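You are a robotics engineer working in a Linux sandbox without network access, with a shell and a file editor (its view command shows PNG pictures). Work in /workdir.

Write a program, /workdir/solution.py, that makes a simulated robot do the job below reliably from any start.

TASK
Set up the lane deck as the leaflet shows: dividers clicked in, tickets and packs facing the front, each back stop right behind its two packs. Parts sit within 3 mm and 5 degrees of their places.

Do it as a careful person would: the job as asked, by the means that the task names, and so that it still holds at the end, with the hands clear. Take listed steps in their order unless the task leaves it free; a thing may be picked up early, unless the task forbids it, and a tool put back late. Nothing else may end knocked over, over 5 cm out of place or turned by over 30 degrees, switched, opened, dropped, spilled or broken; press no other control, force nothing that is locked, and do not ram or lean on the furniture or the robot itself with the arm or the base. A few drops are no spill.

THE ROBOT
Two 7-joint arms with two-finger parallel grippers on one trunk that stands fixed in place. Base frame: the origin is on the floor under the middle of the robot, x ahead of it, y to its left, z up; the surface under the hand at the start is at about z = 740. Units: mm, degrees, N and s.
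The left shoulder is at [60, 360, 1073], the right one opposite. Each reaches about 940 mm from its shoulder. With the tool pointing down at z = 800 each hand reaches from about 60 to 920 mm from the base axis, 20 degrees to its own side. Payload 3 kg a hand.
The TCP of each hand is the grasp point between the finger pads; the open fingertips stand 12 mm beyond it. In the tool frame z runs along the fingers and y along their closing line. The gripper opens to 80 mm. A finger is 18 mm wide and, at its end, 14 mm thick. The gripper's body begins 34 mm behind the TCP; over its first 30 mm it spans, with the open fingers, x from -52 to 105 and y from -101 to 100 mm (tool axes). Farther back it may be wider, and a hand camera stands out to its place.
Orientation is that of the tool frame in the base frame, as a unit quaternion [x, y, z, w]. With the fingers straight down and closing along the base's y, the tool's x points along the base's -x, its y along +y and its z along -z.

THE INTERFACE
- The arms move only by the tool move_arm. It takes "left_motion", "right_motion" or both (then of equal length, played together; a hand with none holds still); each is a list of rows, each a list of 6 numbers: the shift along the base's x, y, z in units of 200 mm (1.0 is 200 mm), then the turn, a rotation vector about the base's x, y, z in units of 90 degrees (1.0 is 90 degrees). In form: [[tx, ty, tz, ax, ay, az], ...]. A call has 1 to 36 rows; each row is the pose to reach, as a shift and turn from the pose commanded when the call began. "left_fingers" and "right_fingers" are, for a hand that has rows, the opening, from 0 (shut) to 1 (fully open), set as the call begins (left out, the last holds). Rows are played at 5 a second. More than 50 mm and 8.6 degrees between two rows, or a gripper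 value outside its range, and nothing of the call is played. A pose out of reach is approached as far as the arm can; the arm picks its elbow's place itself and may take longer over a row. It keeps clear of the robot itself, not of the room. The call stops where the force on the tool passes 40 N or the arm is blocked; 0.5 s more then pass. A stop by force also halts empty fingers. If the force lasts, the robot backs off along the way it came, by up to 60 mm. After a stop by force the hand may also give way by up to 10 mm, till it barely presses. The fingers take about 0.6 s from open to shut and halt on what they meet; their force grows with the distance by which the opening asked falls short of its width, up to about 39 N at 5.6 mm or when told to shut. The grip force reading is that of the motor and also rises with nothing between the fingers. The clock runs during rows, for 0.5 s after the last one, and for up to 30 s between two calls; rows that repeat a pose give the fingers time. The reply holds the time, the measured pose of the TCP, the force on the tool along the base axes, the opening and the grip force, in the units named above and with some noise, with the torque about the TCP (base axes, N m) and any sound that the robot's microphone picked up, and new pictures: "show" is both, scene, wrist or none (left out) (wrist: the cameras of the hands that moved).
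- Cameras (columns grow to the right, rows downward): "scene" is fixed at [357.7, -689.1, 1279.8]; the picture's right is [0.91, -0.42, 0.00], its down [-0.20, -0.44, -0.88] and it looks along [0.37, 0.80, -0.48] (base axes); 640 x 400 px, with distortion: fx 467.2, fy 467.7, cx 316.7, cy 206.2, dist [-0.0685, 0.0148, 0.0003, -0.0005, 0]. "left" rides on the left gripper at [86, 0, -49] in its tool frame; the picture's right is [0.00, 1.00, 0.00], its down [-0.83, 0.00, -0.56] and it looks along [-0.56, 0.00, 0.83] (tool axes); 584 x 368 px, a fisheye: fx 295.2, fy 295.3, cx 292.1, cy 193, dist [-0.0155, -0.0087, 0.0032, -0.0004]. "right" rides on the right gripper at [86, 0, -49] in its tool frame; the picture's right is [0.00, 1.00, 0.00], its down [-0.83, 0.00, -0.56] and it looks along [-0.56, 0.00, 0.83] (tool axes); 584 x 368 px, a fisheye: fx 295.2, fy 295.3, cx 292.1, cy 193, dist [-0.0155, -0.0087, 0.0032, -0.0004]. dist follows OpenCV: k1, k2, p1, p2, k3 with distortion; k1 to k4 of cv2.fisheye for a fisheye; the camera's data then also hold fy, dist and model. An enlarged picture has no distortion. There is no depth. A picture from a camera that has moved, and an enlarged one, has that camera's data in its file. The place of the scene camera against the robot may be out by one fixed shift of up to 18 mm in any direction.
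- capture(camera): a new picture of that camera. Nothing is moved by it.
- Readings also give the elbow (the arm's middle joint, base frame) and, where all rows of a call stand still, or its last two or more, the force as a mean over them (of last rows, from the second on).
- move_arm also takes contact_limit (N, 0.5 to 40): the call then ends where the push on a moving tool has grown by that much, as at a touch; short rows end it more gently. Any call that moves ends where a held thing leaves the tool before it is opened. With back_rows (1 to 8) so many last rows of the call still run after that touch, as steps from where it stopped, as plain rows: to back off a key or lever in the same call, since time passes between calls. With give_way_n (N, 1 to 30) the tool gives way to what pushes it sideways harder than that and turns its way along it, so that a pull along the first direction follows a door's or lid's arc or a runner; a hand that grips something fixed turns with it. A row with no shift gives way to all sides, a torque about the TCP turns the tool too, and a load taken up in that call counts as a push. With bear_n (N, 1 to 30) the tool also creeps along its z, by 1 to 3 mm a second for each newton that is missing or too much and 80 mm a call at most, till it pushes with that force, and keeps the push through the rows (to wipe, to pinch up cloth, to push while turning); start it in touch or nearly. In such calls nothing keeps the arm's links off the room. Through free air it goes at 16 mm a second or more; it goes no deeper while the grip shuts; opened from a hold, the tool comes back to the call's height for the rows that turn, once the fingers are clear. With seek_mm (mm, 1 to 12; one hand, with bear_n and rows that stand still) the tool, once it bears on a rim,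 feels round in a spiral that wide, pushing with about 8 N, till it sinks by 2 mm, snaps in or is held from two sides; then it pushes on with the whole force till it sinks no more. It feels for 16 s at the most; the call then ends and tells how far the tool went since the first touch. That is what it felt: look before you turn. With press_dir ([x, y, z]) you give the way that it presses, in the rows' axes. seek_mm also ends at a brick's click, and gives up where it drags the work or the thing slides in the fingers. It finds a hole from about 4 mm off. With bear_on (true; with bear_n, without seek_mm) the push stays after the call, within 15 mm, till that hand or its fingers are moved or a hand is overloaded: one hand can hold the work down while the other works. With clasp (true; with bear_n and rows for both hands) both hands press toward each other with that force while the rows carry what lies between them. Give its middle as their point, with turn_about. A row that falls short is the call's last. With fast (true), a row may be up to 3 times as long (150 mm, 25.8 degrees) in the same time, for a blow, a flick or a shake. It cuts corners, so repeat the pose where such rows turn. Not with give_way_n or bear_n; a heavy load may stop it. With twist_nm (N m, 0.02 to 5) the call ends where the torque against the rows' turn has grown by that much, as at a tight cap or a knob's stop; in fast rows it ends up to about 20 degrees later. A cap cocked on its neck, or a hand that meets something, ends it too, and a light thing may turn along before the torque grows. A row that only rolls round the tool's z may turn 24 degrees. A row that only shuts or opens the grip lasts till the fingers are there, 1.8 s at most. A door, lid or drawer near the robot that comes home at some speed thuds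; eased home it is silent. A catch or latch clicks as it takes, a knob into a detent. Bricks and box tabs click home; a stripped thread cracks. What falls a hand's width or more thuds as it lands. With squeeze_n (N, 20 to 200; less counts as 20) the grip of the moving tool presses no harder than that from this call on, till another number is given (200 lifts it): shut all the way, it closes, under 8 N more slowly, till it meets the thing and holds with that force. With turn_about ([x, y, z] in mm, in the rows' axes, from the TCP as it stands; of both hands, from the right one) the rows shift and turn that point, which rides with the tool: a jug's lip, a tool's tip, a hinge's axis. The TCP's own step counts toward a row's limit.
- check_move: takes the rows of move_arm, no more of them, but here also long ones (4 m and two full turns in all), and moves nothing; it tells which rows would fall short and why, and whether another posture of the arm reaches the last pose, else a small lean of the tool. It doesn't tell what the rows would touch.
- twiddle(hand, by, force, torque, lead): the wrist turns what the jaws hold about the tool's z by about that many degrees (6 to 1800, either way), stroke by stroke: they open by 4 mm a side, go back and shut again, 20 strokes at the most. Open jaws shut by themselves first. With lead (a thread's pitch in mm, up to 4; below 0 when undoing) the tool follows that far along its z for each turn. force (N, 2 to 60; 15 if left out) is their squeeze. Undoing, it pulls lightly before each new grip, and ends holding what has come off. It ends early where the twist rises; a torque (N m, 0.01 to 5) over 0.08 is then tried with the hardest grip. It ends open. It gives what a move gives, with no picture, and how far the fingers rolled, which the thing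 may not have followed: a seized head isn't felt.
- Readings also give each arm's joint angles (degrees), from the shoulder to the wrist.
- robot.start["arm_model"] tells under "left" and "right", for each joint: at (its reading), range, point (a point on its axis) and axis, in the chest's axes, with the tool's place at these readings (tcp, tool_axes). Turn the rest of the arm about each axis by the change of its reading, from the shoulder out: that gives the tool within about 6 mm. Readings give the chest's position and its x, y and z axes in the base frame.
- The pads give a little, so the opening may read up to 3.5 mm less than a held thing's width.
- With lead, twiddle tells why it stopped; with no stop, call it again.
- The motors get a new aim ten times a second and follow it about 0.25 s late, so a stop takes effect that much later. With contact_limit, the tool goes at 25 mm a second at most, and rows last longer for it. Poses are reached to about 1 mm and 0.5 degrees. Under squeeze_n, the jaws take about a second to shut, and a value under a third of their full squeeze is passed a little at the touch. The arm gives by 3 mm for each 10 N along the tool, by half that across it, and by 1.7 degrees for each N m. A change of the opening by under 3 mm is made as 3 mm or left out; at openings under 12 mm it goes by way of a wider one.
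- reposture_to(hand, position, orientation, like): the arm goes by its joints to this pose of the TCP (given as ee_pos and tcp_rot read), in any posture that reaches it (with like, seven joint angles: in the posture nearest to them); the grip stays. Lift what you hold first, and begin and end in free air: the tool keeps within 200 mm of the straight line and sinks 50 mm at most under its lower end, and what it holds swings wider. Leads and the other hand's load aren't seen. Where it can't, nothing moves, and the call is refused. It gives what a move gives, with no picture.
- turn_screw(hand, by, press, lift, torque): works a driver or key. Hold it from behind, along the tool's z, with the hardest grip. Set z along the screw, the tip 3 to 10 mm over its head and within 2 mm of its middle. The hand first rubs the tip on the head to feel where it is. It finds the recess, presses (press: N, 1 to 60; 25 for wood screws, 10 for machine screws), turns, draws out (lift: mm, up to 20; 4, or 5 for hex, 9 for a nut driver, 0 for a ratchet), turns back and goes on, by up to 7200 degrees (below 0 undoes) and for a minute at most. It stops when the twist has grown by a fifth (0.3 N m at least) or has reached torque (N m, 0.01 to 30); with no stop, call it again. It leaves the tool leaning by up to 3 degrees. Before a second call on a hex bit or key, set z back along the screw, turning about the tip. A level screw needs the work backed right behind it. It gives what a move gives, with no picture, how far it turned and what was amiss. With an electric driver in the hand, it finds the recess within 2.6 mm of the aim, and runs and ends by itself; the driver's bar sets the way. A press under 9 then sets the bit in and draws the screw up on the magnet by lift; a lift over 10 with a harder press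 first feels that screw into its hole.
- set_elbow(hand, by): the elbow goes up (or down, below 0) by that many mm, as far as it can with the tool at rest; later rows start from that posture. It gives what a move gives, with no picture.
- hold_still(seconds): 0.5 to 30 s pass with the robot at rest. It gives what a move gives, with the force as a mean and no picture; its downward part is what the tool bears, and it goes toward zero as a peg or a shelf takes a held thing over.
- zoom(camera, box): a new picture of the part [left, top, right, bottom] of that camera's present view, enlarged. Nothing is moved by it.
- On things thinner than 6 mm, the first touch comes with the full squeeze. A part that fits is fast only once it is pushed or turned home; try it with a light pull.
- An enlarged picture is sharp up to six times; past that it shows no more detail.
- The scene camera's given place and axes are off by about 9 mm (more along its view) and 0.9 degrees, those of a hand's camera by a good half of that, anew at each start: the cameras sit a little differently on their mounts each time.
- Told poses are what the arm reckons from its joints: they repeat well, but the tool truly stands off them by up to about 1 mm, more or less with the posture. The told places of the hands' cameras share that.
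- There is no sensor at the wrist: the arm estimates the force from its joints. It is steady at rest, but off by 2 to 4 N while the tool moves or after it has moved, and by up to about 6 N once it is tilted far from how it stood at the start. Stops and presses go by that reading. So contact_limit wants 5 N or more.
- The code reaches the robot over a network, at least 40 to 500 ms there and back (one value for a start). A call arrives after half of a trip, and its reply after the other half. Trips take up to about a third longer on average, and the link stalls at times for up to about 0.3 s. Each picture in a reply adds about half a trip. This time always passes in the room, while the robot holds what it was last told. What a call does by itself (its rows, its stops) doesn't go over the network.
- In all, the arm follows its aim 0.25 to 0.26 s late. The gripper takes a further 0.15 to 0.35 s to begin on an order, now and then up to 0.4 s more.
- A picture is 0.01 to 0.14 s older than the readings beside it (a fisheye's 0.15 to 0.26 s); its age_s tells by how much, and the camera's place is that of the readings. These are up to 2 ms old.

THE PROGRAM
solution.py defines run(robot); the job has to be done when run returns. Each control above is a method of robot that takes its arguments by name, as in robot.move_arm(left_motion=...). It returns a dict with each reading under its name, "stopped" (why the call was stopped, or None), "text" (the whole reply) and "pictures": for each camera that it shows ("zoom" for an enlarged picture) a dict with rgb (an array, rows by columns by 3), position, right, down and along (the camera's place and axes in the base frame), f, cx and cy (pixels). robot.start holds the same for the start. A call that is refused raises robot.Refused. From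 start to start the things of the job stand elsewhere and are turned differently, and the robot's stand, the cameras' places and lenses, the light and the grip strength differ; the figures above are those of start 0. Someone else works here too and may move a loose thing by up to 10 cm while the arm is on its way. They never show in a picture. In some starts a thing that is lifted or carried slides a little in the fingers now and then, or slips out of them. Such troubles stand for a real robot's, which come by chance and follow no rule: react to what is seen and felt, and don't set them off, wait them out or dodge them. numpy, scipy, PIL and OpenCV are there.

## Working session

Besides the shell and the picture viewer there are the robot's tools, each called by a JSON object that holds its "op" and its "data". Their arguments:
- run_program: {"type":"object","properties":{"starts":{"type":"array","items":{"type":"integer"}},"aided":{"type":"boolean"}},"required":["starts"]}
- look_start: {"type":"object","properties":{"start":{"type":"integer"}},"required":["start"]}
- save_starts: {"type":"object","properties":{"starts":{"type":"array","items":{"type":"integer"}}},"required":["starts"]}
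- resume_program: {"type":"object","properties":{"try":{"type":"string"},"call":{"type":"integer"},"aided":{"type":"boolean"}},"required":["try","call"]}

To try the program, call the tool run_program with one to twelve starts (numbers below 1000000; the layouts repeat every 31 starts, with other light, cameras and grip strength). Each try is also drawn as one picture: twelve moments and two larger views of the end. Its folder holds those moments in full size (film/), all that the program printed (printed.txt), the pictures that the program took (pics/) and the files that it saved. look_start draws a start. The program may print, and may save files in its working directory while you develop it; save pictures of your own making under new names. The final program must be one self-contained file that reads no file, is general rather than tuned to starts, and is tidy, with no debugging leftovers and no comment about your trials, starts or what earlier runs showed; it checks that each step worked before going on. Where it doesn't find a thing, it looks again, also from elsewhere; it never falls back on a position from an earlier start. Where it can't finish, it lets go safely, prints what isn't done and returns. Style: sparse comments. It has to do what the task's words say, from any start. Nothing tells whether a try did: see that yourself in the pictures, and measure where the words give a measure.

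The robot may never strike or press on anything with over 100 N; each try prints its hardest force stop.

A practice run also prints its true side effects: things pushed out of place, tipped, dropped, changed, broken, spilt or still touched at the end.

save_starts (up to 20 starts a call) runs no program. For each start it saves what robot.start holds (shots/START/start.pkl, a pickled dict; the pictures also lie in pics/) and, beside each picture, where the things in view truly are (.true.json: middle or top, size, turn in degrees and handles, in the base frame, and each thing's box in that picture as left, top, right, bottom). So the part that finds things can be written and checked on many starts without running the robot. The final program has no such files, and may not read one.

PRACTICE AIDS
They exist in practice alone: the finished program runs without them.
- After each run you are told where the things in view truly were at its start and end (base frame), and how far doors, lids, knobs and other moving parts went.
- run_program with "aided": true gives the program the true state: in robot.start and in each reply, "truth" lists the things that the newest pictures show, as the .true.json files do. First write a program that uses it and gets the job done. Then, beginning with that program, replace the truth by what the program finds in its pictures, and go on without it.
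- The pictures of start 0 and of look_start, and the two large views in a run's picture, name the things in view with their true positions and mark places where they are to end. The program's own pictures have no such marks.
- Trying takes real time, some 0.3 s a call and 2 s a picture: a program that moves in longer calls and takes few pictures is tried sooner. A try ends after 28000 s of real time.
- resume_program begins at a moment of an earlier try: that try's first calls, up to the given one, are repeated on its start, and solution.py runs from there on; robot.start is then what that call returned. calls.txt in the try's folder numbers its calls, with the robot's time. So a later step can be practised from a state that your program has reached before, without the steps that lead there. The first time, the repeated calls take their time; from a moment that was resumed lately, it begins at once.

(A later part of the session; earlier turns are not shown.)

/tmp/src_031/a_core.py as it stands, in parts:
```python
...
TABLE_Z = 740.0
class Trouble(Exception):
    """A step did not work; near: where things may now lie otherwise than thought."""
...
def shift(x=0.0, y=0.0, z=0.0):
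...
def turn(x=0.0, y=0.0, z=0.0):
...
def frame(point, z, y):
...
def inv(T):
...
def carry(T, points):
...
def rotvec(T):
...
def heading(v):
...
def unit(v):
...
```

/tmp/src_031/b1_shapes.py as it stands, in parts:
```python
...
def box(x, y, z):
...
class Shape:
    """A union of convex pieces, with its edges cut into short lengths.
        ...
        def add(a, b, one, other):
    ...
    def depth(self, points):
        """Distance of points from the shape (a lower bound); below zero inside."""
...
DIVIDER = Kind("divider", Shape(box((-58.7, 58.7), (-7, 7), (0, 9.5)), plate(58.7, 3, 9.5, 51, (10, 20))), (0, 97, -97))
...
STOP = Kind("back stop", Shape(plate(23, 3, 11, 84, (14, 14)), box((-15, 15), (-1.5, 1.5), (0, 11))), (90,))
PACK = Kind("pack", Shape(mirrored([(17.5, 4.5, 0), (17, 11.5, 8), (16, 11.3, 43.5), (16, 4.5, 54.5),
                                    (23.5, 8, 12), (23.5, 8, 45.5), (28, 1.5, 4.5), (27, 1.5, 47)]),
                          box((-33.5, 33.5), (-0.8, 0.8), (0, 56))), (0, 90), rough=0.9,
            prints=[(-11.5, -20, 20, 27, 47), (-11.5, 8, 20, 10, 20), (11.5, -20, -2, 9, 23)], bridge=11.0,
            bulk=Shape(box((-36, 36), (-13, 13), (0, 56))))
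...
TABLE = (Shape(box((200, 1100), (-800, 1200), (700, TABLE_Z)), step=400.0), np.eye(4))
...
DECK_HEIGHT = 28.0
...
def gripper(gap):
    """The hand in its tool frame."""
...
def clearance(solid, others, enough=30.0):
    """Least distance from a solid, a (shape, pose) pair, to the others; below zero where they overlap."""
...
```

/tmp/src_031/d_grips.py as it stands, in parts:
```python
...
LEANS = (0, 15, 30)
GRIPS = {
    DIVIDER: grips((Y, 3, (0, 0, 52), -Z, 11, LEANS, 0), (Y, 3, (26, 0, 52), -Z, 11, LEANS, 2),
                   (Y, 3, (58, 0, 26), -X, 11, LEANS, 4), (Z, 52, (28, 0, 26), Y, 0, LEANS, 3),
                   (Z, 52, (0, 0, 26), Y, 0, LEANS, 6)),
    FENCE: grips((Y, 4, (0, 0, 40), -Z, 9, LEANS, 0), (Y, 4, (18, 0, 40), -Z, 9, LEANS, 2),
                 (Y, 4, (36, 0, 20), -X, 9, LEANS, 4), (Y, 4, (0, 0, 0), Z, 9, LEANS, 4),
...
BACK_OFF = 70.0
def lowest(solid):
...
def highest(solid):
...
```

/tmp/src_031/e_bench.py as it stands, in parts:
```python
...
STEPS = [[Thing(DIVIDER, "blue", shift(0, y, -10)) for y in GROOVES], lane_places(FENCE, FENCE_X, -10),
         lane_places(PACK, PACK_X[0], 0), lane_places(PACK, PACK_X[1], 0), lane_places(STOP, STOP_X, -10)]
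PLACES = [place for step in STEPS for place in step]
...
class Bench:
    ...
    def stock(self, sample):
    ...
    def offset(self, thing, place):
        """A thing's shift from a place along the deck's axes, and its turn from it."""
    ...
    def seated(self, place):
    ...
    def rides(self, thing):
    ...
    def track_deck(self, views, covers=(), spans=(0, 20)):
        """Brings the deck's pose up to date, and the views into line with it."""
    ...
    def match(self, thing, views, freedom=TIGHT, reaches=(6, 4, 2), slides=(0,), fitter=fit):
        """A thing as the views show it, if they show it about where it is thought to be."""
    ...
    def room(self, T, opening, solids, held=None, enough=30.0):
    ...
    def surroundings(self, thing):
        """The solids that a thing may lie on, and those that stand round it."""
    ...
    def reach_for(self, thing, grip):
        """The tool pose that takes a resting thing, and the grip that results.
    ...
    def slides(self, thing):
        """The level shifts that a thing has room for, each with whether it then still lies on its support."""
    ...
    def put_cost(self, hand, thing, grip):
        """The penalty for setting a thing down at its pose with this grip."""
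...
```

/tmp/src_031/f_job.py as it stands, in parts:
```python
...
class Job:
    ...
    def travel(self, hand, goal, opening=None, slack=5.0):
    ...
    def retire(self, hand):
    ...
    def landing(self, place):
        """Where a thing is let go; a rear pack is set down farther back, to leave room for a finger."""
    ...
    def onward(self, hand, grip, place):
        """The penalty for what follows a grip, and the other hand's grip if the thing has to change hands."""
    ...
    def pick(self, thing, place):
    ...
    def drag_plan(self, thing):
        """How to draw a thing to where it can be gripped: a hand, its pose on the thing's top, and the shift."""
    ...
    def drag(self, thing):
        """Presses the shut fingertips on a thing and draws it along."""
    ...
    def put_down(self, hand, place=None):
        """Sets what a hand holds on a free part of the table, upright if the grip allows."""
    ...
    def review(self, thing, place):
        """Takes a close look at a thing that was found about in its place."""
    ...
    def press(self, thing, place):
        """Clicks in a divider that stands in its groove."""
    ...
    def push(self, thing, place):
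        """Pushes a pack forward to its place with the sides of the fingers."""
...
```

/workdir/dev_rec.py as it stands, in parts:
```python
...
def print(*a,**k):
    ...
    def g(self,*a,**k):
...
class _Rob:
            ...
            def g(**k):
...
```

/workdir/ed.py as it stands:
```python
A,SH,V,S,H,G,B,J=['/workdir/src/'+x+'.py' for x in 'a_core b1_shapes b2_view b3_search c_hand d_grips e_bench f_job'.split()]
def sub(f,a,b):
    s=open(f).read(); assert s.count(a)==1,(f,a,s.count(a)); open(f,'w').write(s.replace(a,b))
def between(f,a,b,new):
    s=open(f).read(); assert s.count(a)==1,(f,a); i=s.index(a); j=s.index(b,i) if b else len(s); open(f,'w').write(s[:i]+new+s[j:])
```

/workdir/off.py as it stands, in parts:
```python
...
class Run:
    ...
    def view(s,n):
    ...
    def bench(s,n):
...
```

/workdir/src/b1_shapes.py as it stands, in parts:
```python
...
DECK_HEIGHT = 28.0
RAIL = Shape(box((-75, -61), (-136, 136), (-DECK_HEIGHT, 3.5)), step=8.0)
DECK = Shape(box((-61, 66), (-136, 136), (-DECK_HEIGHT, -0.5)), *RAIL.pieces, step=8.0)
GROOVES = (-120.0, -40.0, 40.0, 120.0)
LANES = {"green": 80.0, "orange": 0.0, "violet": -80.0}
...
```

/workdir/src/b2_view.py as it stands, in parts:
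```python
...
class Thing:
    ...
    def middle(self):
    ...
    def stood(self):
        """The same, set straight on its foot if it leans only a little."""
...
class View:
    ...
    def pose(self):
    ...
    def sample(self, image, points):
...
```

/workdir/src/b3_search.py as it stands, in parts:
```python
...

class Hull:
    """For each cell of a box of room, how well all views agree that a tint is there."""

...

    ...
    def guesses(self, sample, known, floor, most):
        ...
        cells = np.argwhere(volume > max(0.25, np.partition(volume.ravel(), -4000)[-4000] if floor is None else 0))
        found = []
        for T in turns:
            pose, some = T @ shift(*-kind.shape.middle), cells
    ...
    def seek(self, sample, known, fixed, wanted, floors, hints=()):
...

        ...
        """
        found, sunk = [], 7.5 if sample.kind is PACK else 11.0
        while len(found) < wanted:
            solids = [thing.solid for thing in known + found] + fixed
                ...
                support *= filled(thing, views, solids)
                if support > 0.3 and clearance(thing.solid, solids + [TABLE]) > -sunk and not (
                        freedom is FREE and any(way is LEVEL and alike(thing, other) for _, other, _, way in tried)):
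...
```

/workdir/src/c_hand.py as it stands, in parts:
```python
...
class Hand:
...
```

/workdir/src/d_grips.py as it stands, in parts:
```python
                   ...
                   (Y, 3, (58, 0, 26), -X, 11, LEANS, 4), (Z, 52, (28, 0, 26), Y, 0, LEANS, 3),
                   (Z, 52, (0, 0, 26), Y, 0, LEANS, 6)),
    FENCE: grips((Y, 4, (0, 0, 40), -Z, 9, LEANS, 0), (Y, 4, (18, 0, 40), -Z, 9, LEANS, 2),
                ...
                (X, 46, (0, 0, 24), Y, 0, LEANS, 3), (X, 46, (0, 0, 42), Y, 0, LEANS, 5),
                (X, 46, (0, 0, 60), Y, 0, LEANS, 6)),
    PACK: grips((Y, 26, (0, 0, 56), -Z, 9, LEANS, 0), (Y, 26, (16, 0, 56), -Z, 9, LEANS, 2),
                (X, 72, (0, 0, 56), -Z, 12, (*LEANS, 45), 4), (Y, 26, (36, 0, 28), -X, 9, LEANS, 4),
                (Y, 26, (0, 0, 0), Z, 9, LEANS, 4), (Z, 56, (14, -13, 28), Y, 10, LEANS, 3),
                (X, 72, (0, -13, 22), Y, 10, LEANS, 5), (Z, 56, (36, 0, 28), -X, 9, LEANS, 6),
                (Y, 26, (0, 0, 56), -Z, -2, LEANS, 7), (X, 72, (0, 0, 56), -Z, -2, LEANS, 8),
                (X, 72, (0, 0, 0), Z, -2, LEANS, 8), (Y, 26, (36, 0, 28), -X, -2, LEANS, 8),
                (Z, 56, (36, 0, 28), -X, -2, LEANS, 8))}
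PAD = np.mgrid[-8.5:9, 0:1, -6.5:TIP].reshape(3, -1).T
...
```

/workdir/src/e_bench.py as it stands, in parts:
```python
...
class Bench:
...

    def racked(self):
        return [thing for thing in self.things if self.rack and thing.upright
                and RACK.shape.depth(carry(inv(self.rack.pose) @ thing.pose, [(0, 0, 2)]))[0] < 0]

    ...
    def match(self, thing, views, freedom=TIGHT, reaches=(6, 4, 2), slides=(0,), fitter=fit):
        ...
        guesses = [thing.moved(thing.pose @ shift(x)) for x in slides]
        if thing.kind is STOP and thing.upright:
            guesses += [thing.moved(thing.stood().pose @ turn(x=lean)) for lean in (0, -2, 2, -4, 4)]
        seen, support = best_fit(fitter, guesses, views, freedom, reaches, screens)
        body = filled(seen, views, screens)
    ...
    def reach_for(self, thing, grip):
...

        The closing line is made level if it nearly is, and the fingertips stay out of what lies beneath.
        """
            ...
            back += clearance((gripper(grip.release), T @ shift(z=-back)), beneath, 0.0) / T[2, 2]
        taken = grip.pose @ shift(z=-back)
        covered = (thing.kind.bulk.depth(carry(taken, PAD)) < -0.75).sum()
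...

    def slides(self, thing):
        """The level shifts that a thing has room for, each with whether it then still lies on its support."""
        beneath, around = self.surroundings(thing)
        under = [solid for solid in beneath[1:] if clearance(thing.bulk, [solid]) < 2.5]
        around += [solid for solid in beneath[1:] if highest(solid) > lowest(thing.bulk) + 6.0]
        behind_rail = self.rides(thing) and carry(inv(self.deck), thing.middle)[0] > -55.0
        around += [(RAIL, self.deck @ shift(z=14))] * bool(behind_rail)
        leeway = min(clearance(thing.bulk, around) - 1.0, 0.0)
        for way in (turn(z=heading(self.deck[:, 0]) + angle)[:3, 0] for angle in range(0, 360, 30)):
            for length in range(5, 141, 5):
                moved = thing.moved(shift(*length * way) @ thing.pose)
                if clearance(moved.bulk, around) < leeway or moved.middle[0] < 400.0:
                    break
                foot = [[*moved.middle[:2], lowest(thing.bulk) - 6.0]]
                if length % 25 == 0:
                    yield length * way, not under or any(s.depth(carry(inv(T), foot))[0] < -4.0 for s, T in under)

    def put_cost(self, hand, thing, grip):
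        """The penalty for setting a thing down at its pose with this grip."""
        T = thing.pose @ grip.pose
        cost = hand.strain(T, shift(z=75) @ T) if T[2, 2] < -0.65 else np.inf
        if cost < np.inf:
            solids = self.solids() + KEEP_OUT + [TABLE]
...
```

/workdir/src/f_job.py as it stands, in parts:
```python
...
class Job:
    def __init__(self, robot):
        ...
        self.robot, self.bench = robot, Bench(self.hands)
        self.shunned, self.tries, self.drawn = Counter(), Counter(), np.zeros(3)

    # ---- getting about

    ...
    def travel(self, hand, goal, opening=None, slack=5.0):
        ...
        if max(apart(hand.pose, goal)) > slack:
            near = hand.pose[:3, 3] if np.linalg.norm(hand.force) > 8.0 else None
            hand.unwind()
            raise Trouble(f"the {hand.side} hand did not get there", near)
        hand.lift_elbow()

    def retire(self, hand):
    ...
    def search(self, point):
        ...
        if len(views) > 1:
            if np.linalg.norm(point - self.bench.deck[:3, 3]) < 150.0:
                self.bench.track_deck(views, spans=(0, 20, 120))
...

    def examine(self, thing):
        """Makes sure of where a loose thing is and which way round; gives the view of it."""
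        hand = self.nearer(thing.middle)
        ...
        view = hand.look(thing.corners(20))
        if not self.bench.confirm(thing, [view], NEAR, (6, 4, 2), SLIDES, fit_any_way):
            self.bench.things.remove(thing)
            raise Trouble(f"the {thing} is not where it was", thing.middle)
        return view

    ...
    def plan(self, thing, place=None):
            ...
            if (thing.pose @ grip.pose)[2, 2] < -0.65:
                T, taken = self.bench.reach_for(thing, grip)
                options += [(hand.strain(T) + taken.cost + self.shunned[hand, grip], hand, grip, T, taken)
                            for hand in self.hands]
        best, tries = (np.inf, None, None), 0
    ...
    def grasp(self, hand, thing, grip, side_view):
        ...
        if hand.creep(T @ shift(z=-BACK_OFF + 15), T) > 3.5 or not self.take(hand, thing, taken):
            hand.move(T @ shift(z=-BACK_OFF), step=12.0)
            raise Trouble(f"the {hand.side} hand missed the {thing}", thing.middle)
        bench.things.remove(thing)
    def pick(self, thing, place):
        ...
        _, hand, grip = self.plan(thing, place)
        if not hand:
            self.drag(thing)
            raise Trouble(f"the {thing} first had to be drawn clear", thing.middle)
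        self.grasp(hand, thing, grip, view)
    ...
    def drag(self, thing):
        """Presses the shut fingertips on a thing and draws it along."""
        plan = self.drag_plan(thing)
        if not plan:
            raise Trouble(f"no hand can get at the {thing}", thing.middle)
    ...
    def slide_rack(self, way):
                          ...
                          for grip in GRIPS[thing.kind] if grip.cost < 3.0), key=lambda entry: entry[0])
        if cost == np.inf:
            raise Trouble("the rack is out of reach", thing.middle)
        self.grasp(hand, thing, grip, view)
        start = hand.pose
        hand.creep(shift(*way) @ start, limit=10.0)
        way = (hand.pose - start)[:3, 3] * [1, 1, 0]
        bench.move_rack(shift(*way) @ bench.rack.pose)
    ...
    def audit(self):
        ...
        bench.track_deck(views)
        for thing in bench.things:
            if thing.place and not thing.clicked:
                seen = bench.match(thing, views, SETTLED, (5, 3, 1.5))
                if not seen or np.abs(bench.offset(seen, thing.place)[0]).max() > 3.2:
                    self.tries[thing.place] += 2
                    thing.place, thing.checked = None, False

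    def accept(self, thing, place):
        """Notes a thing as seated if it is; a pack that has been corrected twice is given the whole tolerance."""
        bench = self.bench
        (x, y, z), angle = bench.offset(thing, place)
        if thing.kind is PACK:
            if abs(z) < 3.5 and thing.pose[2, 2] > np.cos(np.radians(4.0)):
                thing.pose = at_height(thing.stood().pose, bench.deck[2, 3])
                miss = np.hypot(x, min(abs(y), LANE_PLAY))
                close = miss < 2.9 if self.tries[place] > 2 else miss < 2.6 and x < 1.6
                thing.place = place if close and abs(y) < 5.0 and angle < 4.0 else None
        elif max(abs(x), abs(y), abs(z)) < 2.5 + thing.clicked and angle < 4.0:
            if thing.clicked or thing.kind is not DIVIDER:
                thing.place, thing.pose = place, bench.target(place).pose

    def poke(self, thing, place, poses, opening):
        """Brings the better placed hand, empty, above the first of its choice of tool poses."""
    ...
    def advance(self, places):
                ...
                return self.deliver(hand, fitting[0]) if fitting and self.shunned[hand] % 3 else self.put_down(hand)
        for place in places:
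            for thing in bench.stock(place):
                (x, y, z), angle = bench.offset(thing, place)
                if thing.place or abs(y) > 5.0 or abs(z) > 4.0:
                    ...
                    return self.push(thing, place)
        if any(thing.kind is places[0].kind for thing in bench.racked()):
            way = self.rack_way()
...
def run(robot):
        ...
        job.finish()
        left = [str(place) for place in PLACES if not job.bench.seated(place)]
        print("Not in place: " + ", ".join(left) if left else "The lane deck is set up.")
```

View /workdir/v/a.png

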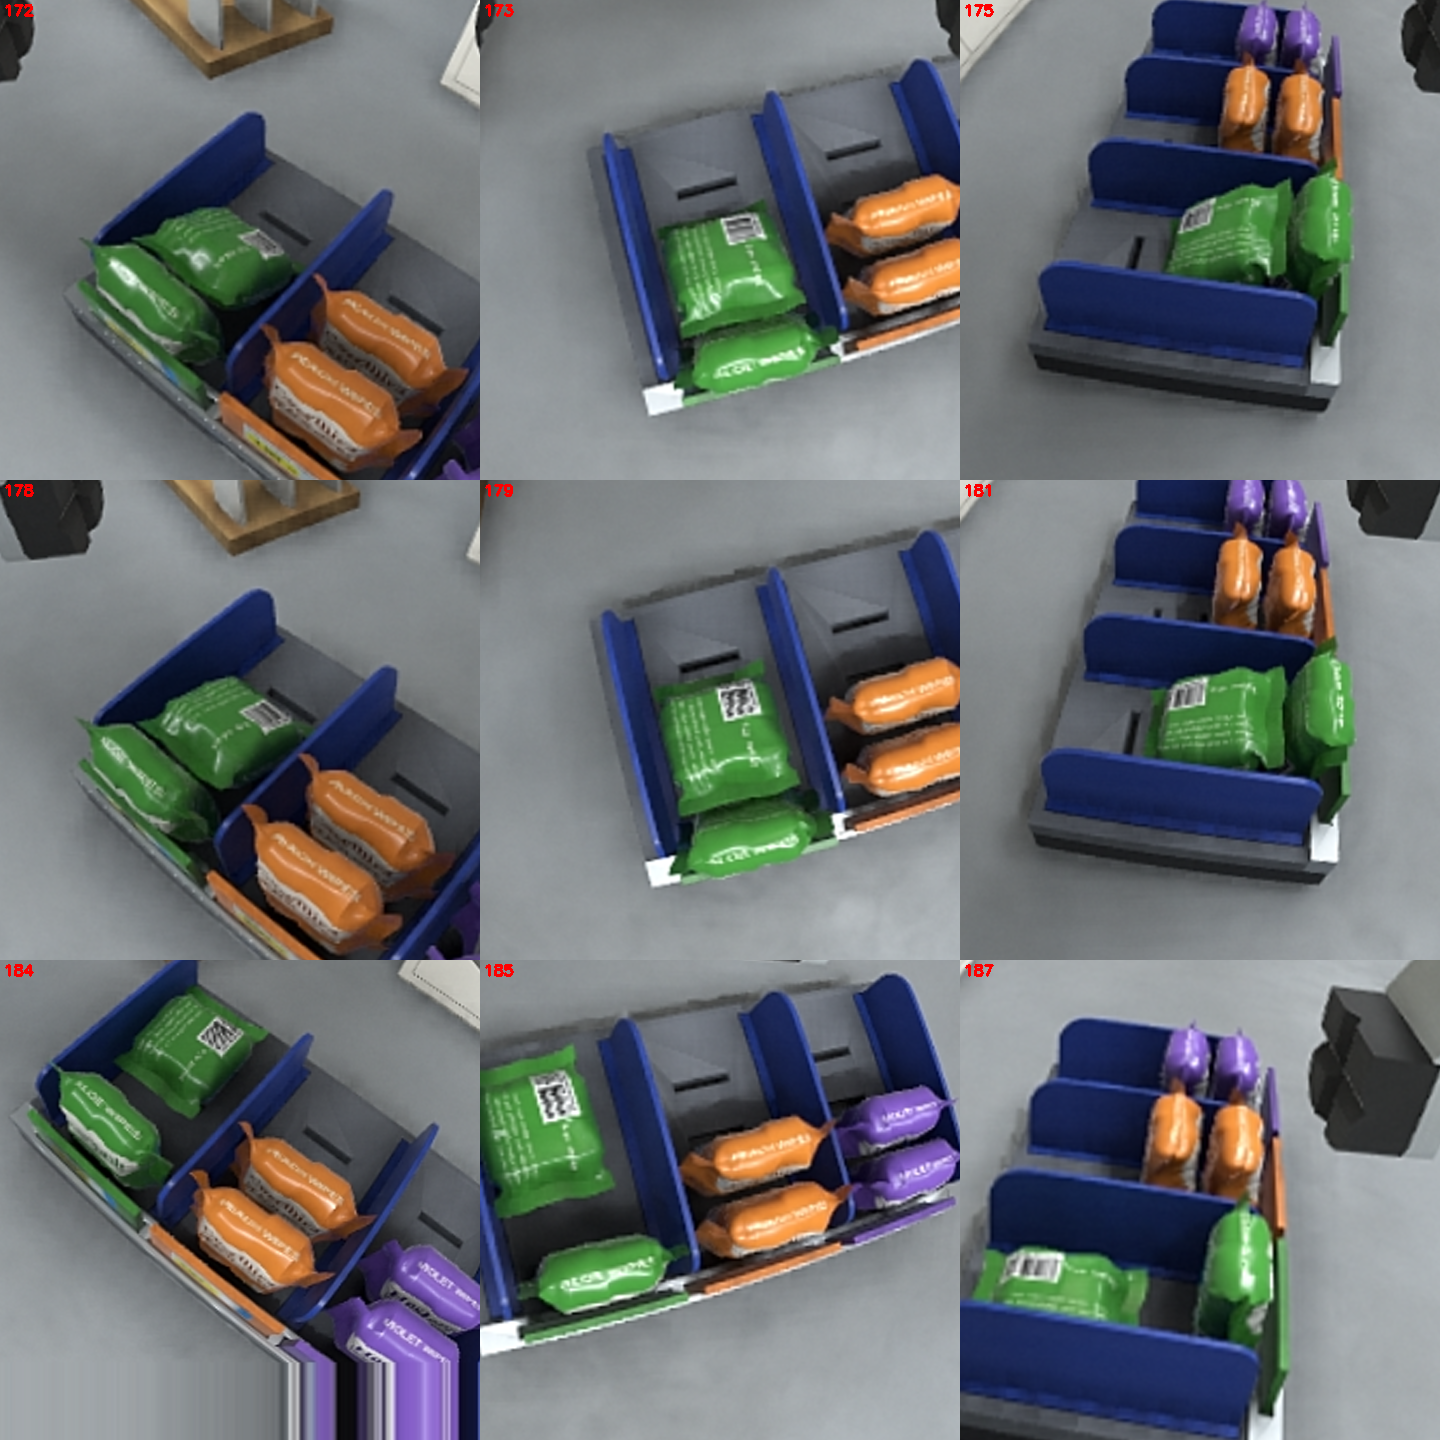

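```bash
cd /workdir && cat > e1.py <<'E'
from ed import *
# search: nothing lies inside a solid
sub(S,'''class Hull:
''','''def embedded(thing, solids):
    """Whether a thing lies deeper in the solids than their slots and the rough models account for."""
    core = min(shape.depth(carry(inv(pose), [thing.middle]))[0] for shape, pose in solids)
    return core < -2.5 or clearance(thing.solid, solids) < (-7.5 if thing.kind is PACK else -11.0)


class Hull:
''')
sub(S,"        found, sunk = [], 7.5 if sample.kind is PACK else 11.0\n","        found = []\n")
sub(S,"support > 0.3 and clearance(thing.solid, solids + [TABLE]) > -sunk and not (","support > 0.3 and not embedded(thing, solids + [TABLE]) and not (")
# stops: a last fine pass keeps the creases off the outline
sub(B,'''        if thing.kind is STOP and thing.upright:
            guesses += [thing.moved(thing.stood().pose @ turn(x=lean)) for lean in (0, -2, 2, -4, 4)]
''','''        if thing.kind is STOP:
            guesses += [thing.moved(thing.stood().pose @ turn(x=lean)) for lean in (0, -2, 2, -4, 4) if thing.upright]
            reaches = (*reaches, 1.0)
''')
# slides
between(B,'''    def slides(self, thing):''','''    def put_cost(''','''    def slides(self, thing):
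        """The level shifts that a thing has room for, each with whether it then still lies on its support.

        On the deck the only way is along the lanes, towards their open ends.
        """
        beneath, around = self.surroundings(thing)
        under = [solid for solid in beneath[1:] if clearance(thing.bulk, [solid]) < 2.5]
        around += [solid for solid in beneath[1:] if highest(solid) > lowest(thing.bulk) + 6.0]
        in_lane = self.rides(thing) and carry(inv(self.deck), thing.middle)[0] > -55.0
        leeway = min(clearance(thing.bulk, around) - 1.0, 0.0)
        for angle in range(0, 360, 360 if in_lane else 30):
            way = turn(z=heading(self.deck[:, 0]) + angle)[:3, 0]
            for length in range(5, 141, 5):
                moved = thing.moved(shift(*length * way) @ thing.pose)
                if clearance(moved.bulk, around) < leeway - 3.0 * in_lane or moved.middle[0] < 400.0:
                    break
                foot = [[*moved.middle[:2], lowest(thing.bulk) - 6.0]]
                overhang = min((shape.depth(carry(inv(pose), foot))[0] for shape, pose in under), default=-99.0)
                if length % (10 if in_lane else 25) == 0 and not -4.0 < overhang < 10.0:
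                    yield length * way, overhang < 0.0

''')
between(SH,'''RAIL = Shape(''','''GROOVES =''','''DECK = Shape(box((-61, 66), (-136, 136), (-DECK_HEIGHT, -0.5)), box((-75, -61), (-136, 136), (-DECK_HEIGHT, 3.5)),
             step=8.0)
''')
# shallow grips
between(B,'''        The closing line is made level if it nearly is,''','''        taken = grip.pose @ shift(z=-back)''','''        The closing line is made level if it nearly is. At a thing that lies or leans, the fingertips stay
        out of what is beneath it, and go no deeper than there is room for.
        """
        T = thing.stood().pose @ grip.pose
        if abs(T[2, 1]) < 0.18:
            closing = unit(T[:3, 1] * [1, 1, 0])
            T = frame(T[:3, 3], unit(np.cross(T[:3, 0], closing)), closing)
        back, (beneath, around) = 0.0, self.surroundings(thing)

        def free(more):
            return self.room(T @ shift(z=-back - more), grip.release, around, enough=1.5) > 1.2

        for _ in range(0 if thing.upright else 3):
            back += clearance((gripper(grip.release), T @ shift(z=-back)), beneath, 0.0) / T[2, 2]
        if thing.pose[2, 2] < 0.99 and not free(0.0) and free(9.0):
            back += next(filter(free, (3.0, 5.0, 7.0, 9.0)))
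''')
sub(G,'''(X, 46, (0, 0, 60), Y, 0, LEANS, 6)),''','''(X, 46, (0, 0, 64), Y, 0, (*LEANS, 45), 6)),''')
sub(G,'''(Z, 56, (14, -13, 28), Y, 10, LEANS, 3),
                (X, 72, (0, -13, 22), Y, 10, LEANS, 5), (Z, 56, (36, 0, 28), -X, 9, LEANS, 6),
                (Y, 26, (0, 0, 56), -Z, -2, LEANS, 7), (X, 72, (0, 0, 56), -Z, -2, LEANS, 8),
                (X, 72, (0, 0, 0), Z, -2, LEANS, 8), (Y, 26, (36, 0, 28), -X, -2, LEANS, 8),
                (Z, 56, (36, 0, 28), -X, -2, LEANS, 8))}''','''(Z, 56, (14, -13, 28), Y, 10, LEANS, 3),
                (X, 72, (0, -13, 22), Y, 10, LEANS, 5), (Z, 56, (36, 0, 28), -X, 9, LEANS, 6),
                (Y, 26, (0, 0, 56), -Z, -2, LEANS, 7), (X, 72, (0, 0, 56), -Z, -2, LEANS, 8),
                (X, 72, (0, 0, 0), Z, -2, LEANS, 8), (Y, 26, (36, 0, 28), -X, -2, LEANS, 8),
                (Z, 56, (36, 0, 28), -X, -2, LEANS, 8), (Z, 56, (20, -13, 28), Y, 10, LEANS, 5))}''')
E
python3 e1.py && grep -n RAIL src/*.py; cat dry.py | head -70
```

```text
# dry run of the motion logic with perfect sight
from t10 import *
import off,traceback
class Dry(FR):
    def __init__(s,st):
        s.start=st; s.state={k:v for k,v in st.items() if k!='pictures'}; s.state.update(stopped=None,time_s=0.); s.job=None; s.notes=[]; s.calls=0
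    def move_arm(s,**k):
        s.calls+=1
        for h in s.job.hands:
            rows=k.get(h.side+'_motion')
            if not rows: continue
            assert 1<=len(rows)<=36
            if k.get(h.side+'_fingers') is not None:
                g=80*k[h.side+'_fingers']; s.state[h.side+'_finger_gap']=g if g>0 else s.width
            prev=h.pose; gap=round(s.state[h.side+'_finger_gap'])
            for r in rows:
                T=turn(*np.array(r[3:])*90)@h.pose; T[:3,3]=h.pose[:3,3]+200*np.array(r[:3])
                d,a=apart(prev,T)
                if d>50 or a>8.6: raise s.Refused(f'row {d:.0f} {a:.1f}')
                prev=T; p=h.posture(T)
                if p.margin<-6: s.notes.append(('margin',round(p.spare),round(p.swivel),round(p.bend),round(p.roll),*STACK))
                if d>0.1:
                    c=clearance((gripper(gap),T),h.other.arm,20)
                    if c<3: s.notes.append(('hands',round(c),*STACK))
                    c=clearance((gripper(gap),T),s.job.bench.solids()+KEEP_OUT,5)
                    if c<-1 and not {'grasp','let_go','push','press','slide_rack'}&set(STACK): s.notes.append(('touch',round(c),*STACK))
                    if h.held:
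                        c=clearance((h.held.kind.bulk,T@h.held.pose),[x for x in s.job.bench.solids() if x[0] not in(DECK,RACK.shape)]+KEEP_OUT,5)
                        if c<-2.5 and 'slide_rack' not in STACK: s.notes.append(('load',round(c),*STACK))
            s.state['time_s']+=0.7+0.2*len(rows)
            s.state[h.side+'_ee_pos']=T[:3,3]; s.state[h.side+'_tcp_rot']=Rotation.from_matrix(T[:3,:3]).as_quat()
            F=p.forearm[1]; s.state[h.side+'_elbow']=carry(F,[0,0,400])
        return dict(s.state)
STACK=[]; LOG=[]
def wrap_(name):
    f=getattr(Job,name)
    def g(self,*a,**k):
        STACK.append(name)
        if name in('hand_over','put_down','slide_rack','retire','press','search') and (name!='retire' or apart(a[0].pose,a[0].home)[0]>20): LOG.append(name[0].upper() if name!='search' else '?')
        try: return f(self,*a,**k)
        finally: STACK.pop()
    setattr(Job,name,g)
for n in 'grasp let_go push press hand_over put_down slide_rack insert face travel retire search pick'.split(): wrap_(n)
Hand.look=lambda s,p=None:None
Bench.confirm=lambda s,*a:True
Bench.match=lambda s,t,*a:t
Bench.track_deck=lambda s,*a,**k:None
Job.inspect=lambda s,*a,**k:None
Job.click=lambda s,h:setattr(h,'snapped',True)
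_take=Job.take
def take(s,h,t,g): s.robot.width=g.width; r=_take(s,h,t,g); s.robot.width=0; return r
Job.take=take
def begin(s,a):
    for h in s.hands:
        s.retire(h.other); s.tour(h,s.bench.deck[:3,3],DECK_VIEWS)
def survey(s,leaning=False):
    for h in s.hands:
        s.retire(h.other); s.tour(h,(690,s.bench.deck[1,3]+260*h.sign,760),ROUND_VIEWS)
Job.begin=begin; Job.survey=survey; Bench.take_stock=lambda s,*a,**k:None
_T=Trouble.__init__
def _ti(s,text,near=None):
    _T(s,text,near)
    f=sys._getframe(1); L=f.f_locals
    if 'goal' in L:
        h=L['hand']; b=L['self'].bench; so=b.solids()+KEEP_OUT+[TABLE]
        d=lambda T:(T[:3,3].round(),T[:3,2].round(2),round(b.room(T,L['width'],so,h.held)),round(b.room(T,L['width'],h.other.arm,h.held)),round(clearance(h.posture(T).forearm,h.other.arm+[b.leaflet.solid])),round(h.posture(T).margin))
        print('  ',STACK,str(h.held),L['width'],'start',*d(h.pose),'goal',*d(L['goal']),'other',h.other.pose[:3,3].round())
Trouble.__init__=_ti
def make(n):
    job,m=setup(n); r=Dry(job.robot.start); r.job=job; job.robot=r; r.width=0
```

```bash
cd /workdir && cat > e1.py <<'E'
from ed import *
sub(J,'''        self.shunned, self.tries, self.drawn = Counter(), Counter(), np.zeros(3)
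''','''        self.shunned, self.tries, self.drawn = Counter(), Counter(), np.zeros(3)
        self.lost, self.unsure = [], set()
''')
sub(J,'''            near = hand.pose[:3, 3] if np.linalg.norm(hand.force) > 8.0 else None
            hand.unwind()
''','''            near = hand.pose[:3, 3] if np.linalg.norm(hand.force) > 8.0 else None
            if near is None and not hand.other.held and goal is not hand.home:
                self.retire(hand.other)
            hand.unwind()
''')
sub(J,'''    def examine(self, thing):
''','''    def lose(self, thing):
        """Gives up a thing that does not show, unless searches keep finding it at this very spot."""
        if sum(np.linalg.norm(thing.middle - point) < 5.0 for point in self.lost) < 2:
            self.lost.append(thing.middle)
            self.bench.things.remove(thing)
            raise Trouble(f"the {thing} is not where it was", thing.middle)

    def examine(self, thing):
''')
sub(J,'''SLIDES, fit_any_way):
            self.bench.things.remove(thing)
            raise Trouble(f"the {thing} is not where it was", thing.middle)
''','''SLIDES, fit_any_way):
            self.lose(thing)
''')
sub(J,'''            bench.things.remove(thing)
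            raise Trouble(f"the {thing} is not where it was", thing.middle)
        T, taken''','''            self.lose(thing)
        T, taken''')
sub(J,'''            bench.things.remove(thing)
            raise Trouble(f"the {thing} does not show in its place", thing.middle)
''','''            self.lose(thing)
''')
sub(J,'''            hand.move(T @ shift(z=-BACK_OFF), step=12.0)
            raise Trouble(f"the {hand.side} hand missed''','''            self.shunned[thing.kind, grip.width] += 1
            hand.move(T @ shift(z=-BACK_OFF), step=12.0)
            raise Trouble(f"the {hand.side} hand missed''')
sub(J,'''        if not hand:
            self.drag(thing)
''','''        if hand and self.shunned[thing.kind, grip.width] % 3 == 2 and not thing.upright:
            self.shunned[thing.kind, grip.width] += 1
            hand = None
        if not hand:
            self.tries[place] += 2
            thing.checked = False
            self.drag(thing)
''')
sub(J,'''                T, taken = self.bench.reach_for(thing, grip)
                options += [''','''                T, taken = self.bench.reach_for(thing, grip)
                taken.cost += 3.0 * min(self.shunned[thing.kind, grip.width], 5)
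                options += [''')
sub(J,'''        plan = self.drag_plan(thing)
''','''        plan = thing.pose[2, 2] < 0.98 and self.drag_plan(thing)
''')
sub(J,'''        elif max(abs(x), abs(y), abs(z)) < 2.5 + thing.clicked and angle < 4.0:
            if thing.clicked or thing.kind is not DIVIDER:
''','''        elif np.hypot(x, y) < 4.5 and abs(z) < 2.5 + thing.clicked and angle < 4.0 + (self.tries[place] > 2):
            if thing.clicked or thing.kind is not DIVIDER:
''')
sub(J,'''        """Notes a thing as seated if it is; a pack that has been corrected twice is given the whole tolerance."""
''','''        """Notes a thing as seated if it is; one that has been corrected twice is given the whole tolerance.

        A plate that is down at its depth can only be in its slot, which then gives its place.
        """
''')
sub(J,'''        if cost == np.inf:
            raise Trouble(f"no hand can get at the {thing}", thing.middle)
        self.travel(hand, shift(z=BACK_OFF) @ T, opening)
''','''        if cost == np.inf:
            self.tries[place] += 2
            thing.checked = False
            raise Trouble(f"no hand can get at the {thing}", thing.middle)
        self.travel(hand, shift(z=BACK_OFF) @ T, opening)
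''')
between(J,'''        for place in places:
            for thing in bench.stock(place):
                (x, y, z), angle''','''        if any(thing.kind is places[0].kind''','''        for thing in bench.things:
            homes = [place for place in PLACES if place.sort == thing.sort]
            if bench.astray(thing, map(self.landing, places)) and not set(homes) & set(places) \\
                    and min(np.linalg.norm(bench.offset(thing, home)[0]) for home in homes) > 10.0:
                return self.put_down(self.pick(thing, None))
        for place in places:
            for thing in bench.stock(place):
                (x, y, z), angle = bench.offset(thing, place)
                if thing.place or angle > 15.0:
                    continue
                if self.tries[place] > 9 and np.linalg.norm((x, y, z)) < 8.0:
                    thing.place = place
                    return self.unsure.add(place)
                if abs(y) > 5.0 or abs(z) > 4.0 or not -5.0 < x < (50.0 if place.kind is PACK else 5.0):
                    continue
                if place.kind is DIVIDER and abs(x) < 3.0 and angle < 4.0:
                    return self.press(thing, place)
                if not thing.checked:
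                    return self.review(thing, place)
                if place.kind is PACK and x > 0.0:
                    return self.push(thing, place)
''')
sub(J,'''urge = 200.0 * self.bench.rides(thing) + 25.0 * (not thing.upright) \\''','''urge = 200.0 * self.bench.astray(thing, [self.landing(place)]) + 25.0 * (not thing.upright) \\''')
sub(B,'''    def racked(self):
''','''    def astray(self, thing, landings):
        """Whether a loose thing lies on the deck or in the way of others."""
        return not thing.place and (self.rides(thing) or clearance(thing.solid, [way.bulk for way in landings]) < -1.0)

    def racked(self):
''')
sub(J,'''if not job.bench.seated(place)]''','''if not job.bench.seated(place) or place in job.unsure]''')
E
python3 e1.py && cat > t47.py <<'E'
from off import *
import re,off
_r=off.register; L=[]
def reg(*a,**k):
    r=_r(*a,**k); L.append(round(r[1],2)); return r
off.register=reg
for d in sorted(glob.glob('runs/03[01]*')):
    R=None; T=open(d+'/trace.txt').read().split('\n'); seen=set()
    for i,l in enumerate(T):
        m=re.match(r'  take_stock views\[(.*?)\] \[(.*?)\] \[(.*?)\]',l)
        if m:
            R=R or Run(d[5:]); ns=[int(x) for x in m[1].split(',')]; p=(np.array(m[2].split(),float)+np.array(m[3].split(),float))/2
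            b=R.bench(ns[0]); dist=np.linalg.norm(p-b.deck[:2,3])
            if 150<=dist<330 and round(dist/20) not in seen:
                seen.add(round(dist/20)); d0=b.deck.copy(); L.clear()
                try: b.track_deck([R.view(n) for n in ns],spans=(0,20,120)); E=inv(d0)@b.deck; print(d[5:],ns[0],round(dist),sum(bool(t.place) for t in b.things),L,E[:2,3],round(rotvec(E)[2],1),flush=True)
                except Trouble: print(d[5:],ns[0],round(dist),L,'FAIL',flush=True)
E
python3 t47.py
```

```text
030_start116 52 268 4 [np.float64(0.86)] [-0.39  0.11] -0.2
030_start131 139 315 13 [np.float64(0.84)] [-0.1   0.13] 0.3
030_start134 135 232 14 [np.float64(0.79)] [ 0.25 -1.48] 0.2
030_start140 26 296 1 [np.float64(0.97)] [-1.5   0.18] -0.2
031_start168 103 228 6 [np.float64(0.87)] [-1.66  0.52] -0.2
031_start168 216 209 15 [np.float64(0.86)] [-0.09  0.54] 0.4
031_start173 58 252 5 [np.float64(0.89)] [-0.93  0.07] -0.2
031_start174 70 244 5 [np.float64(0.91)] [-0.15 -0.24] -0.1
031_start174 150 319 13 [np.float64(0.88)] [ 0.45 -3.39] 0.2
031_start176 141 279 13 [np.float64(0.77)] [-0.34 -0.57] 0.2
031_start179 95 228 6 [np.float64(0.91)] [-0.33 -1.17] -0.0
031_start179 149 170 10 [np.float64(0.86)] [-0.7  -0.32] -0.1
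031_start180 60 315 1 [np.float64(0.91)] [-0.5   0.39] -0.3
031_start181 24 313 0 [np.float64(1.0)] [-0.32 -0.19] -0.0
031_start181 30 302 0 [np.float64(1.0)] [-0.39  0.06] -0.1
031_start181 109 161 7 [np.float64(0.9)] [ 0.52 -0.07] -0.0
031_start183 25 244 1 [np.float64(0.97)] [-0.9   0.64] -0.2
031_start183 45 292 1 [np.float64(0.97)] [-0.78  0.87] -0.2
031_start183 86 317 4 [np.float64(0.81)] [-0.91 -0.24] -0.4
031_start184 62 244 4 [np.float64(0.86)] [-0.22  0.19] -0.0
```

```bash
cd /workdir && cat > e1.py <<'E'
from ed import *
sub(J,'''        plan = thing.pose[2, 2] < 0.98 and self.drag_plan(thing)
''','''        slotted = thing.upright and thing.kind is not PACK and lowest(thing.bulk) > TABLE_Z + 3.0
        plan = not slotted and self.drag_plan(thing)
''')
sub(J,'''self.bench.deck[:3, 3]) < 150.0:''','''self.bench.deck[:3, 3]) < 260.0:''')
E
python3 e1.py; cat t10.py | head -40; cat > t48.py <<'E'
from t10 import *
import off
from off import *
def job_at(name,n):
    R=Run(name); lay=int(name.split('start')[1])%31
    job,_=setup(lay); b=R.bench(n); b.hands=job.hands; job.bench=b; return job,R
if __name__=='__main__':
  for a in sys.argv[1:]:
    name,n=a.split(':'); job,R=job_at(name,int(n)); b=job.bench
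    for t in b.things:
        if not t.place and t not in b.racked() and (b.rides(t) or not t.upright):
            pl=next(p for p in PLACES if p.sort==t.sort and not b.seated(p))
            t0=time.time(); c,h,g=job.plan(t,pl)
            print(a,t,carry(inv(b.deck),t.middle),t.pose[2,:3],'plan',round(c,1),h and (h.side,g.width,g.pose[:3,3],g.pose[:3,2],b.reach_for(t,g)[1].pose[:3,3]),f'{time.time()-t0:.1f}s')
            t0=time.time(); d=job.drag_plan(t); print('   drag',d and (round(d[0],1),d[1].side,d[3]),f'{time.time()-t0:.1f}s')
E
python3 t48.py 031_start175:147 031_start175:192 031_start179:177 031_start179:183 031_start185:103 031_start185:122 031_start180:30
```

```text
# offline planner check over all layouts, from truth
from off import *
import json
class FR:
    class Refused(Exception): pass
    def __init__(s,st): s.start=st
def truth(s):
    T={}
    for f in glob.glob(f'/workdir/shots/{s}/pics/*.true.json'):
        d=json.load(open(f))
        for t in (d if isinstance(d,list) else d['things']): T[(t['name'],tuple(t['centre']))]=t
    return list(T.values())
def thing_of(t):
    n=t['name']; kind=DIVIDER if 'divider' in n else FENCE if 'fence' in n else STOP if 'stop' in n else PACK
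    col='blue' if kind is DIVIDER else 'white' if kind is STOP else {'aloe':'green','peach':'orange','violet':'violet'}[n.split()[0]]
    P=turn(z=t['yaw']+90*(kind is DIVIDER))
    if t['tilt']>45: P=P@turn(x=97 if kind is DIVIDER else 90)
    th=Thing(kind,col,shift(*t['centre'])@P@shift(*-kind.shape.middle))
    return th.lowered(740) if t['tilt']>45 else th
def setup(s):
    st=pickle.load(open(f'/workdir/shots/{s}/start.pkl','rb'))
    job=Job(FR(st)); b=job.bench
    V=[View(st['pictures'][h.side],h,[h.solid]) for h in job.hands]
    b.find_leaflet(V)
    b.deck,m=max((spot([v],shift(640,0,768),RIMS,(180,260),range(-21,22,3)) for v in V),key=lambda e:e[1])
    b.things=[thing_of(t) for t in truth(s)]
    F=[t for t in b.things if t.kind is FENCE]
    b.rack=Thing(RACK,'wood',shift(*np.mean([t.pose[:3,3] for t in F],0))@turn(z=heading(F[0].pose[:,0]))@shift(46,0,-6))
    return job,m
if __name__=='__main__':
  for s in map(int,sys.argv[1:]) if sys.argv[1:] else range(31):
    job,m=setup(s); b=job.bench; t0=time.time(); out=[]
    for step in STEPS:
        places=list(step)
        while places:
            if any(t.kind is places[0].kind for t in b.racked()):
                way=job.rack_way()
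                if way is not None:
                    out.append(f'[{way[0]:.0f},{way[1]:.0f}]')
                    for p in b.racked()+[b.rack]: p.pose=shift(*way)@p.pose
031_start175:147 back stop [ 5.01 76.77 36.22] [0.19 0.53 0.83] plan 3.4 ('right', 3, array([ 0. ,  0. , 81.5]), array([ 0.,  0., -1.]), array([ 0. ,  0. , 88.5])) 0.6s
   drag (np.float64(3.9), 'left', array([30.  , -0.04,  0.  ])) 3.5s
031_start175:192 back stop [ 4.51 76.09 30.6 ] [-0.1  -0.76  0.64] plan inf None 0.4s
   drag (np.float64(13.0), 'right', array([40.  ,  0.03,  0.  ])) 3.4s
031_start175:192 green pack [-27.34  69.9   22.57] [-0.15  0.01  0.99] plan inf None 1.1s
   drag None 0.5s
031_start179:177 green pack [-15.06  83.29  23.21] [0.61 0.79 0.01] plan inf None 0.6s
   drag (np.float64(9.0), 'right', array([40.  ,  0.05,  0.  ])) 3.9s
031_start179:183 green pack [-9.72 74.85 11.5 ] [-0.  1.  0.] plan inf None 0.9s
   drag (np.float64(7.4), 'right', array([40.  ,  0.11,  0.  ])) 7.4s
031_start185:103 green pack [  8.19 -89.74  11.5 ] [ 0.  1. -0.] plan inf None 0.8s
   drag (np.float64(6.4), 'right', array([50. , -0.2,  0. ])) 4.4s
031_start185:122 green pack [ 42.33 -90.09  11.5 ] [ 0.  1. -0.] plan 46.4 ('right', 72, array([ 0.,  3., 22.]), array([ 0., -1.,  0.]), array([ 0.,  3., 22.])) 3.7s
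   drag (np.float64(6.2), 'right', array([10.,  0.,  0.])) 1.1s
031_start185:122 violet pack [-48.72 -82.01  20.01] [-0.07 -0.66 -0.74] plan inf None 0.4s
   drag (np.float64(40.0), 'right', array([130.  ,   0.06,   0.  ])) 5.0s
031_start180:30 divider [  3.65 -56.76  -6.15] [-0.   -0.99 -0.12] plan inf None 0.3s
   drag None 0.6s
031_start180:30 divider [  -2.36 -145.93   -7.1 ] [ 0.    0.67 -0.75] plan inf None 0.0s
   drag None 0.5s
```

```bash
cd /workdir && cat > e1.py <<'E'
from ed import *
sub(G,'''(Z, 52, (0, 0, 26), Y, 0, LEANS, 6)),''','''(Z, 52, (0, 0, 26), Y, 0, LEANS, 6), (Y, 14, (0, 0, 0), Z, 2, LEANS, 6),
                   (Y, 14, (30, 0, 0), Z, 2, LEANS, 6)),''')
E
python3 e1.py; cat > t49.py <<'E'
from t48 import *
job,R=job_at('031_start180',30); b=job.bench
t=[t for t in b.things if t.kind is DIVIDER and t.pose[2,2]<-.5][0]
c,h,g=job.plan(t,STEPS[0][0]); print(c,h and (h.side,g.width,g.pose[:3,3],g.pose[:3,2]))
if h: 
    T,tk=b.reach_for(t,g); print(tk.pose[:3,3],job.onward(h,tk,STEPS[0][0]))
print([ (w.round(),s) for w,s in b.slides(t)])
for g in GRIPS[DIVIDER]:
    if (t.pose@g.pose)[2,2]<-.65:
        T,tk=b.reach_for(t,g); be,ar=b.surroundings(t)
        print(g.width,g.pose[:3,3],tk.pose[:3,3],g.pose[:3,2],round(tk.cost,1),round(b.room(T,g.release,ar),1),[round(h.strain(T),1) for h in job.hands])
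print([(str(x),x.middle) for x in b.things if np.linalg.norm(x.middle-t.middle)<150])
E
python3 t49.py
```

```text
inf None
[(array([25.,  0.,  0.]), True), (array([  0., -25.,   0.]), True), (array([ 13., -22.,   0.]), True), (array([ 22., -12.,   0.]), True)]
52 [28. -0. 26.] [28.   49.37 26.  ] [ 0. -1.  0.] 53.0 -17.2 [inf, inf]
52 [28. -0. 26.] [28.   49.37 26.  ] [ 0. -1.  0.] 53.0 -17.2 [inf, np.float64(0.0)]
52 [-28.  -0.  26.] [-28.    49.68  26.  ] [ 0. -1.  0.] 53.0 -12.9 [inf, inf]
52 [-28.  -0.  26.] [-28.    49.68  26.  ] [ 0. -1.  0.] 53.0 -12.9 [inf, np.float64(0.0)]
52 [ 0. -0. 26.] [ 0.   49.52 26.  ] [ 0. -1.  0.] 56.0 -9.4 [inf, inf]
52 [ 0. -0. 26.] [ 0.   49.52 26.  ] [ 0. -1.  0.] 56.0 -9.4 [inf, np.float64(0.0)]
14 [0. 0. 2.] [ 0.    0.   -4.02] [0. 0. 1.] 6.3 -19.2 [np.float64(3.1), np.float64(0.3)]
14 [0. 0. 2.] [ 0.    0.   -4.02] [0. 0. 1.] 6.3 -19.2 [np.float64(0.0), np.float64(0.4)]
14 [30.  0.  2.] [30.    0.   -3.87] [0. 0. 1.] 6.3 -19.2 [np.float64(2.3), np.float64(0.3)]
14 [30.  0.  2.] [30.    0.   -3.87] [0. 0. 1.] 6.3 -19.2 [np.float64(0.0), np.float64(0.3)]
14 [-30.   0.   2.] [-30.     0.    -4.17] [0. 0. 1.] 6.3 -18.5 [inf, np.float64(0.3)]
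14 [-30.   0.   2.] [-30.     0.    -4.17] [0. 0. 1.] 6.3 -18.5 [np.float64(0.0), np.float64(0.4)]
14 [0.52 0.   1.93] [ -2.79   0.   -10.41] [0.26 0.   0.97] 9.9 -16.4 [inf, np.float64(0.2)]
14 [-0.52  0.    1.93] [  2.71   0.   -10.11] [-0.26  0.    0.97] 9.4 -16.5 [np.float64(1.5), np.float64(1.3)]
14 [0.52 0.   1.93] [ -2.79   0.   -10.41] [0.26 0.   0.97] 9.9 -16.4 [np.float64(0.0), np.float64(0.5)]
14 [-0.52  0.    1.93] [  2.71   0.   -10.11] [-0.26  0.    0.97] 9.4 -16.5 [np.float64(0.0), np.float64(1.2)]
14 [30.52  0.    1.93] [ 27.25   0.   -10.26] [0.26 0.   0.97] 9.6 -16.3 [inf, np.float64(0.2)]
14 [29.48  0.    1.93] [32.67  0.   -9.96] [-0.26  0.    0.97] 9.2 -16.4 [np.float64(2.3), inf]
14 [30.52  0.    1.93] [ 27.25   0.   -10.26] [0.26 0.   0.97] 9.6 -16.3 [np.float64(0.0), np.float64(0.5)]
14 [29.48  0.    1.93] [32.67  0.   -9.96] [-0.26  0.    0.97] 9.2 -16.4 [np.float64(1.1), inf]
14 [-29.48   0.     1.93] [-32.83   0.   -10.56] [0.26 0.   0.97] 10.3 -15.9 [inf, np.float64(0.2)]
14 [-30.52   0.     1.93] [-27.25   0.   -10.25] [-0.26  0.    0.97] 9.6 -16.6 [np.float64(2.1), np.float64(0.3)]
14 [-29.48   0.     1.93] [-32.83   0.   -10.56] [0.26 0.   0.97] 10.3 -15.9 [np.float64(0.0), np.float64(0.6)]
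14 [-30.52   0.     1.93] [-27.25   0.   -10.25] [-0.26  0.    0.97] 9.6 -16.6 [np.float64(0.0), np.float64(0.3)]
[('violet pack', array([ 771.12, -143.01,  768.  ])), ('violet pack', array([ 573.88, -225.67,  768.  ])), ('orange pack', array([ 692.26, -216.83,  768.  ])), ('green pack', array([ 626.61, -219.99,  768.  ])), ('divider', array([677.49, -47.61, 761.  ])), ('divider', array([ 671.59, -136.78,  760.05]))]
```

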